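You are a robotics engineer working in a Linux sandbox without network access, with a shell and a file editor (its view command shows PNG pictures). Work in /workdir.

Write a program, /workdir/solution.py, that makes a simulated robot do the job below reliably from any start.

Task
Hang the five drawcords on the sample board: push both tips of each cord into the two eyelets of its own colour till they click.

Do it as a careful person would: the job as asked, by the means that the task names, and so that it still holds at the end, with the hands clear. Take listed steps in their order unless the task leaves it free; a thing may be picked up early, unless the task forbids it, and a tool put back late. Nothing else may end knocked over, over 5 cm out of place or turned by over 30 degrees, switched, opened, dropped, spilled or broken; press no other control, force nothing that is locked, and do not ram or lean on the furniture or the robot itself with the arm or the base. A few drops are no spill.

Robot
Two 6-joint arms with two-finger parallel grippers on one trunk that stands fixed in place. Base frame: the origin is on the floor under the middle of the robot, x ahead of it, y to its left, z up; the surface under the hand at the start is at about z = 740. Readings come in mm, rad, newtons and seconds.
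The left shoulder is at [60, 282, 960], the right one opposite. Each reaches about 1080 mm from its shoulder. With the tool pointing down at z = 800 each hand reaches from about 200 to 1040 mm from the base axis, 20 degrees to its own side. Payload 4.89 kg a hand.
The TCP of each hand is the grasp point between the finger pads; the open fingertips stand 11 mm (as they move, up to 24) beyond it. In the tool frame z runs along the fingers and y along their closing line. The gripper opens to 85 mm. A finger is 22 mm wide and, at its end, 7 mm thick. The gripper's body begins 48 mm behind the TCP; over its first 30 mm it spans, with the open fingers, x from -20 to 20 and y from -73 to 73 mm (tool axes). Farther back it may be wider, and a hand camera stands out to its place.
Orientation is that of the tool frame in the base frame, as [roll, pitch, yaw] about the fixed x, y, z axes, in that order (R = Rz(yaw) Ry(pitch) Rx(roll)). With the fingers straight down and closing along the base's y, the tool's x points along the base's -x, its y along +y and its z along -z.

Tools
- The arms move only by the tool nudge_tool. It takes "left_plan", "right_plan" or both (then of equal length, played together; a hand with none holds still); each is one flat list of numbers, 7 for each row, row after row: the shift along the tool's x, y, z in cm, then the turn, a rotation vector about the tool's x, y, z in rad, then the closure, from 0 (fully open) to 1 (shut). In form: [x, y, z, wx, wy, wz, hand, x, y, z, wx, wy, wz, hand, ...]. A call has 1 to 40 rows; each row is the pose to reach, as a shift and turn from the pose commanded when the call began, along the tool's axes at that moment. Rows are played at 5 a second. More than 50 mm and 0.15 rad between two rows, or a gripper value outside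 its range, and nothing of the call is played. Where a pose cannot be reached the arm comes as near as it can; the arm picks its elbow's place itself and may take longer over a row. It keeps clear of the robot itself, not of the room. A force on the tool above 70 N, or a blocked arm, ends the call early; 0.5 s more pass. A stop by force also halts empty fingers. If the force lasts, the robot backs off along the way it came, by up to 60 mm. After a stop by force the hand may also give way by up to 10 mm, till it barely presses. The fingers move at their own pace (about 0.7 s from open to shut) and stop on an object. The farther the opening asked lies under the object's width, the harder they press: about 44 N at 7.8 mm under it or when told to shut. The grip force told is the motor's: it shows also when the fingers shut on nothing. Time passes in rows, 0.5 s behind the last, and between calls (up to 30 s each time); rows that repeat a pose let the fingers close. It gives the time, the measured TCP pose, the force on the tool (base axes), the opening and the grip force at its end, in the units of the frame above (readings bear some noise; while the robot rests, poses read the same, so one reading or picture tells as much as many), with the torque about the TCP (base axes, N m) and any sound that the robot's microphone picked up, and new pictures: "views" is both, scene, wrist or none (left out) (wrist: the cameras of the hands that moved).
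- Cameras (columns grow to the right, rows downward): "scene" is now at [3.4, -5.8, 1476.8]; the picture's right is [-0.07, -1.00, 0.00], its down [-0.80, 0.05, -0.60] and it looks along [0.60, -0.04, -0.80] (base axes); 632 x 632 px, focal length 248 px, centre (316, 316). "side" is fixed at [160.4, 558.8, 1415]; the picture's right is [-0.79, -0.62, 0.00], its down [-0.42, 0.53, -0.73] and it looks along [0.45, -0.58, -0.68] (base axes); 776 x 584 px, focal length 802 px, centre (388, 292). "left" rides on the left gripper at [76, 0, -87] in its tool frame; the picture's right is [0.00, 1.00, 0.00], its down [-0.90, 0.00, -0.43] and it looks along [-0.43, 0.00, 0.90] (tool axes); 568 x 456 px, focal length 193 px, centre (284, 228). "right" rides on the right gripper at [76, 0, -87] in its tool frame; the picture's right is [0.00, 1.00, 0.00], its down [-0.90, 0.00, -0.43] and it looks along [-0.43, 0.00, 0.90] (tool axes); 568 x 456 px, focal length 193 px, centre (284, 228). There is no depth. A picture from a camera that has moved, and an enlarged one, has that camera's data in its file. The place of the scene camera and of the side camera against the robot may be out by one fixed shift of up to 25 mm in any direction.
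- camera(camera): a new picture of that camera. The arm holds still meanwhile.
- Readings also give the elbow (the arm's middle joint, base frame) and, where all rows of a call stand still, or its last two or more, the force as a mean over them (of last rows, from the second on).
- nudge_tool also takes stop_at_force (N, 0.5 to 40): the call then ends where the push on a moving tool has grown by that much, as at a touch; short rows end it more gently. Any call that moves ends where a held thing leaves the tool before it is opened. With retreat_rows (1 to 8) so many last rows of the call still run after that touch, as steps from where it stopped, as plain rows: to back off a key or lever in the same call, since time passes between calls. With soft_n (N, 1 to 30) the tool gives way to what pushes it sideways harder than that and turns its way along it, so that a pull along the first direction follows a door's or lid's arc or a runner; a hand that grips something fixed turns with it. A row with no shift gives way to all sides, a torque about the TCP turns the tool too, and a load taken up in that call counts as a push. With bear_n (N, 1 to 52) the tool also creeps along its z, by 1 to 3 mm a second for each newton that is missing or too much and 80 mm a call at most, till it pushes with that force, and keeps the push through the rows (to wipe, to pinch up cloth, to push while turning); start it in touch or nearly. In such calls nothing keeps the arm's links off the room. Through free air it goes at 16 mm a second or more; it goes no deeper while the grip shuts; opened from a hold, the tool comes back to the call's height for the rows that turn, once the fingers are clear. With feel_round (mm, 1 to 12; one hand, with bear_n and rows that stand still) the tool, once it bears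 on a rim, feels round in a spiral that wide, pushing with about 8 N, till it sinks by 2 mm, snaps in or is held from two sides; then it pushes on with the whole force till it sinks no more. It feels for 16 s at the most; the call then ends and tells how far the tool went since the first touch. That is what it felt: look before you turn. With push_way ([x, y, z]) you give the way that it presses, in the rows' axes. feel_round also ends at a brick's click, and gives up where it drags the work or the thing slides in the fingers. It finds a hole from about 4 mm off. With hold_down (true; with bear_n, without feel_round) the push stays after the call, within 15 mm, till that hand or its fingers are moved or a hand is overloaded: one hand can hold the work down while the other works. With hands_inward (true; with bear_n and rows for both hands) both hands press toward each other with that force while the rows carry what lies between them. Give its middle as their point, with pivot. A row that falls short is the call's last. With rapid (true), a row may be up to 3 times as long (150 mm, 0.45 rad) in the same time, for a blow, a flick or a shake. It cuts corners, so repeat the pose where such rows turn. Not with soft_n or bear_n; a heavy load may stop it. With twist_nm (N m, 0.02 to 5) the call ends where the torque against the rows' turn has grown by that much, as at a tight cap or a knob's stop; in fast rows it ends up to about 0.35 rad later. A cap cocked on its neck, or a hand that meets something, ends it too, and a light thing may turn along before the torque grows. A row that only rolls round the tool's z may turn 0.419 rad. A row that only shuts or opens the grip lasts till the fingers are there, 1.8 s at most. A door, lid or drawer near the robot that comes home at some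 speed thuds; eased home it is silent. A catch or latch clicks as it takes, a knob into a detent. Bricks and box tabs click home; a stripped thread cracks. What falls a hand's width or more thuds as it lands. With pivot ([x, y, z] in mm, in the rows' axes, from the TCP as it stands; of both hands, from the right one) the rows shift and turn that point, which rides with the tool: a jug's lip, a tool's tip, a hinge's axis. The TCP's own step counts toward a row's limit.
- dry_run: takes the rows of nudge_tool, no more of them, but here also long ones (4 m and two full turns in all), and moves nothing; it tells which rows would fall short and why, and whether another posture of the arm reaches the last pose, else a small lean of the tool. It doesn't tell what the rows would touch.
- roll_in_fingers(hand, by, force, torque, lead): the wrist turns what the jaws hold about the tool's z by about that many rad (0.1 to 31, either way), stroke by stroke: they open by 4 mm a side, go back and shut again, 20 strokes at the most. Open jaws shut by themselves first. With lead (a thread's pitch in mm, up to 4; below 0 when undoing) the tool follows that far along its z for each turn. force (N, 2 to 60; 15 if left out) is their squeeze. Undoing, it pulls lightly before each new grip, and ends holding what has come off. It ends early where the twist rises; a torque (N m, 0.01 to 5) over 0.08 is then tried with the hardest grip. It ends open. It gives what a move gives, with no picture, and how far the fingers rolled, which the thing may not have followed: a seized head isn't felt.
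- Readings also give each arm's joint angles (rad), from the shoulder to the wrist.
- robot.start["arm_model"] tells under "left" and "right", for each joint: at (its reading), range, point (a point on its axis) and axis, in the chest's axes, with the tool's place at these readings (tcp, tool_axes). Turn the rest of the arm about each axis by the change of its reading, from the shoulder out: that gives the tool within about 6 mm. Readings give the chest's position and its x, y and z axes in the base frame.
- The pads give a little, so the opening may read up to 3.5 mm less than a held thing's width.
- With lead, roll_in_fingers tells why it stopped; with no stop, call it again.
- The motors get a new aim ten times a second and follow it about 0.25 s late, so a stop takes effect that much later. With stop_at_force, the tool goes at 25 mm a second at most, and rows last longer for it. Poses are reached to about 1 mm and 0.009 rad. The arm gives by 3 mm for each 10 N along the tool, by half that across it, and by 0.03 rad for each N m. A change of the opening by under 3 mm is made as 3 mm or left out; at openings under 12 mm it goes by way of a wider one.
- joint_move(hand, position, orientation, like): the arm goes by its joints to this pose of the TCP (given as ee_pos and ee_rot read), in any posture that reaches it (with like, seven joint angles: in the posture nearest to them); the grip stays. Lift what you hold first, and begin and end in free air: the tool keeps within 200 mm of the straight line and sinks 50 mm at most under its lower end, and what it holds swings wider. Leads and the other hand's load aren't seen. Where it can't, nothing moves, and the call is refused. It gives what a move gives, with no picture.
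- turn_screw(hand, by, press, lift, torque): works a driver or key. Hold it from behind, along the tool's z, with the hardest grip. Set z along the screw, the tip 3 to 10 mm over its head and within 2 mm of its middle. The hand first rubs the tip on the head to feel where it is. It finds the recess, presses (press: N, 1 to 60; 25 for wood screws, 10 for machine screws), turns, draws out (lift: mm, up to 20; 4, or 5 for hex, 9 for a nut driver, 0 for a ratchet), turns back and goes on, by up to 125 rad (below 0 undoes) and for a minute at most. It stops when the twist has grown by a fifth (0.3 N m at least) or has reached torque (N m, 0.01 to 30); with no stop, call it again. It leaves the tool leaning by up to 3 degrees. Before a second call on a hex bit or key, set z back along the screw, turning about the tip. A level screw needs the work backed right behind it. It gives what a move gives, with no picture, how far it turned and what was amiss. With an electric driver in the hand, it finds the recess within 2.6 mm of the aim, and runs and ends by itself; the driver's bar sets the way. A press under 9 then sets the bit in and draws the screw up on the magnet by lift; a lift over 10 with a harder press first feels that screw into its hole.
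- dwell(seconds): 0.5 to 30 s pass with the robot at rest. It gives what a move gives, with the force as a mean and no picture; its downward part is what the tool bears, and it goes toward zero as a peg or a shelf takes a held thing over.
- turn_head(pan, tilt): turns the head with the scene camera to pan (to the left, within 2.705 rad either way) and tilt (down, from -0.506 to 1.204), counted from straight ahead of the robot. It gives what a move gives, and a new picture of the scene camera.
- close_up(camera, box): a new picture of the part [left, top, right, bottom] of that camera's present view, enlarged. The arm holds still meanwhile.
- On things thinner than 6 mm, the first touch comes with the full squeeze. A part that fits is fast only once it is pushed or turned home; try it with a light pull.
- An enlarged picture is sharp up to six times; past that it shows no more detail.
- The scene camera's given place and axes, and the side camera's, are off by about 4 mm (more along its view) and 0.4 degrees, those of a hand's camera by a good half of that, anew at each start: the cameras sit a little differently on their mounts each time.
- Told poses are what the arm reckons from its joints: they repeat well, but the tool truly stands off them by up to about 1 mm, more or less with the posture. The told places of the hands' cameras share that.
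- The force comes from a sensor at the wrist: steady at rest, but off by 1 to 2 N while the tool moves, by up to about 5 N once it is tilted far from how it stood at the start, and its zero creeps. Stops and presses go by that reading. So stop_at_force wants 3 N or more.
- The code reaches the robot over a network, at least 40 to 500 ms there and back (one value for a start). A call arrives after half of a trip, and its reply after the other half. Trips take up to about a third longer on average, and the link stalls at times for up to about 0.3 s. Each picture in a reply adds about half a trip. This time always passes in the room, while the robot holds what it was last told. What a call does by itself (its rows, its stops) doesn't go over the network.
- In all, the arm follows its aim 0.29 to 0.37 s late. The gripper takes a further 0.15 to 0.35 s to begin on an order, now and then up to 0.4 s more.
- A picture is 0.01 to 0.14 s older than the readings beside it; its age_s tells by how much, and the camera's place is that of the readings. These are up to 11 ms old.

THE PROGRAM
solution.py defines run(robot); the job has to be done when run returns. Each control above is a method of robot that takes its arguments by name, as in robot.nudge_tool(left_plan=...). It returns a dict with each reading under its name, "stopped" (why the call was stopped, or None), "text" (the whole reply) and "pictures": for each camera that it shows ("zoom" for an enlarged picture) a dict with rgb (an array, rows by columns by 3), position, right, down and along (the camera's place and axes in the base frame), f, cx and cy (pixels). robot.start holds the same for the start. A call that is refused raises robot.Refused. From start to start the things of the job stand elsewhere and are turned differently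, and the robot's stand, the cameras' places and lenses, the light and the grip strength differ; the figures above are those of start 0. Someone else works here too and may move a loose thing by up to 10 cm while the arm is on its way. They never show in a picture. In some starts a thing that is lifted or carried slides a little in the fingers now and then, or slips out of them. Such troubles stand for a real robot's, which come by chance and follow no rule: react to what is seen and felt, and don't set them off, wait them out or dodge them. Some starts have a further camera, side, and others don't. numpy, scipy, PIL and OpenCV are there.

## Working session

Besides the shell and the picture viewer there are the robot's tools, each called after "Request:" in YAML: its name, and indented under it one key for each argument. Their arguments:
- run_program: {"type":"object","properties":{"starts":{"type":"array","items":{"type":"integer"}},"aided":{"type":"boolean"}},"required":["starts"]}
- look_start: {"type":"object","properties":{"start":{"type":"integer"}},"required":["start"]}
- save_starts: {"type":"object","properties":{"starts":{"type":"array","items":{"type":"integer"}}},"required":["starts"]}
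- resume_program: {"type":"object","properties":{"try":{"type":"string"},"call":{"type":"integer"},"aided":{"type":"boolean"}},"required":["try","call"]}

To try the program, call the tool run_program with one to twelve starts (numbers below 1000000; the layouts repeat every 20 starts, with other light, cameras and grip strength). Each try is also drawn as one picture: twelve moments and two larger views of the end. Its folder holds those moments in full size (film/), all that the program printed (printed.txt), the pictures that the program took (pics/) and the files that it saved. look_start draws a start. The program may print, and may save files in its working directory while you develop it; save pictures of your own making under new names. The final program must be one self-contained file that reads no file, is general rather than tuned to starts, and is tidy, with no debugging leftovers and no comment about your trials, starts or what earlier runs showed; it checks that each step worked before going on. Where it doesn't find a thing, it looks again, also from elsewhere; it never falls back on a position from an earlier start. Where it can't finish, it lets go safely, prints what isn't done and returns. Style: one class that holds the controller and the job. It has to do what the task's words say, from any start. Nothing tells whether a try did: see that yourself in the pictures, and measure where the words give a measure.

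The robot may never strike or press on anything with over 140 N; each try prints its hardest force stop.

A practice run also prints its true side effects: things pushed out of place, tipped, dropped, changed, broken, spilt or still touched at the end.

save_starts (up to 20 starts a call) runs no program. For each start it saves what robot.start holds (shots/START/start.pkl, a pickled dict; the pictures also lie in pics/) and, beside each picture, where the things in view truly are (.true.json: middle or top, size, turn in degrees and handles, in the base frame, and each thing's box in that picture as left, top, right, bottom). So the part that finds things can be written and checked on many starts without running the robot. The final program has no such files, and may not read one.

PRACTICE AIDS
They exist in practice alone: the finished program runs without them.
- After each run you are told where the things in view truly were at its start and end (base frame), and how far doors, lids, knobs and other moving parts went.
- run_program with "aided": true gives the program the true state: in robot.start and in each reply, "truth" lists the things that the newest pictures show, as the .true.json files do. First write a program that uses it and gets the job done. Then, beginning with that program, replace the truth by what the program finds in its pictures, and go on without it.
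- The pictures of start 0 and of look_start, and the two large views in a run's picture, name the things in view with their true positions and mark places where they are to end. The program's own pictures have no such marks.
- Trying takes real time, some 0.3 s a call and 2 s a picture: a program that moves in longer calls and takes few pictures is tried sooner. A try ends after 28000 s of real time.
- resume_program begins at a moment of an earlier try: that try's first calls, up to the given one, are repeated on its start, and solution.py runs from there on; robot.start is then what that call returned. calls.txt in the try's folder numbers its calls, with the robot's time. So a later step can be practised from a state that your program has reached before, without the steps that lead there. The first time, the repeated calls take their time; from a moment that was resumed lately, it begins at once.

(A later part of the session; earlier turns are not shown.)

Request:
resume_program:
  try: "073_start405"
  call: 338
  aided: true

```text
start 405: the program ran to its end; ended at 681 s after 20 calls; force stops 0; side effects: none; picture: runs/076_start405/film.png
truly, at the start (base frame, mm): red drawcord middle [503.0, 46.0, 747.0]; red cord tip middle [588.0, 34.0, 746.0], turned 91.0 degrees; red cord tip middle [579.0, 16.0, 747.0], turned 59.0 degrees; yellow drawcord middle [563.0, 165.0, 744.0]; yellow cord tip middle [647.0, 181.0, 746.0], turned -93.0 degrees; yellow cord tip middle [649.0, 162.0, 746.0], turned -78.0 degrees; blue drawcord middle [521.0, -106.0, 743.0]; blue cord tip middle [600.0, -65.0, 746.0], turned -76.0 degrees; blue cord tip middle [610.0, -105.0, 746.0], turned -76.0 degrees; white drawcord middle [567.0, 116.0,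 745.0]; white cord tip middle [644.0, 79.0, 746.0], turned -130.0 degrees; white cord tip middle [631.0, 58.0, 746.0], turned -119.0 degrees; black drawcord middle [545.0, -241.0, 743.0]; black cord tip middle [629.0, -214.0, 746.0], turned -85.0 degrees; black cord tip middle [632.0, -256.0, 746.0], turned -85.0 degrees; large lock housing middle [685.0, 374.0, 766.0], turned -90.0 degrees
truly, at the end (base frame, mm): red drawcord middle [598.0, 150.0, 792.0]; red cord tip middle [684.0, 132.0, 792.0], turned 90.0 degrees; red cord tip middle [684.0, 172.0, 792.0], turned 90.0 degrees; yellow drawcord middle [599.0, 73.0, 781.0]; yellow cord tip middle [684.0, 92.0, 792.0], turned -90.0 degrees; yellow cord tip middle [684.0, 52.0, 792.0], turned -90.0 degrees; blue drawcord middle [598.0, -6.0, 780.0]; blue cord tip middle [684.0, 12.0, 792.0], turned -90.0 degrees; blue cord tip middle [684.0, -28.0, 792.0], turned -90.0 degrees; white drawcord middle [599.0, -86.0, 781.0]; white cord tip middle [684.0, -68.0, 792.0], turned -90.0 degrees; white cord tip middle [684.0, -108.0, 792.0], turned -90.0 degrees; black drawcord middle [599.0, -165.0, 781.0]; black cord tip middle [684.0, -148.0, 792.0], turned -90.0 degrees; black cord tip middle [684.0, -188.0, 792.0], turned -90.0 degrees; large lock housing middle [685.0, 374.0, 766.0], turned -90.0 degrees
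as left [[684.0, 132.0, 792.0], [683.0, 172.0, 792.0]] F [-0.6, 0.5, -0.5] []
30 s later [[684.0, 132.0, 792.0], [683.0, 172.0, 792.0]] F [-0.7, 0.5, -0.7] []
gripped [[684.0, 132.0, 792.0], [683.0, 172.0, 792.0]] F [-0.6, 2.4, 0.1] []
pulled, resisted=True [[684.0, 132.0, 792.0], [683.0, 172.0, 792.0]] F [0.1, 1.2, 0.0] []
pushed, new snap=False [[684.0, 132.0, 792.0], [684.0, 172.0, 792.0]] F [-5.7, 2.0, 2.9] []
let go [[684.0, 132.0, 792.0], [684.0, 172.0, 792.0]] F [0.1, 0.6, -0.8] []
30 s later [[684.0, 132.0, 792.0], [684.0, 172.0, 792.0]] F [-0.2, 0.9, -0.7] []
```

```bash
cd /workdir && cp final_v8.py solution.py && python3 -m py_compile solution.py && md5sum solution.py hanger.py runs/07[34]_*/solution.py | cut -c1-32 | sort | uniq -c; grep -nE 'open\(|pickle|truth|imwrite|LIMIT|Dev\b' solution.py; grep -c '^class ' solution.py; tail -4 solution.py; echo ---; grep -H -v "All five cords are hung" runs/07[34]_*/printed.txt; echo ---; grep -l "All five cords are hung" runs/07[34]_*/printed.txt | wc -l
```

```text
     26 6defa51fcd7ee70af92042eca37767bc
1


def run(robot):
    CordHanger(robot).run()
---
runs/073_start405/printed.txt:Setback: the tip did not click into its eyelet
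runs/073_start410/printed.txt:Setback: the fingers missed the yellow cord
runs/073_start410/printed.txt:Setback: the yellow cord can't be taken where it was seen
runs/073_start410/printed.txt:Setback: the yellow cord's tip can't be taken as it lies
runs/073_start411/printed.txt:Setback: the fingers did not come down on the table
runs/073_start411/printed.txt:Setback: the fingers did not come down on the table
runs/073_start419/printed.txt:Setback: the fingers did not come down on the table
runs/073_start419/printed.txt:Setback: the fingers did not come down on the table
runs/074_start425/printed.txt:Setback: the fingers missed the yellow cord
runs/074_start425/printed.txt:Setback: the red cord can't be taken where it was seen
---
24
```

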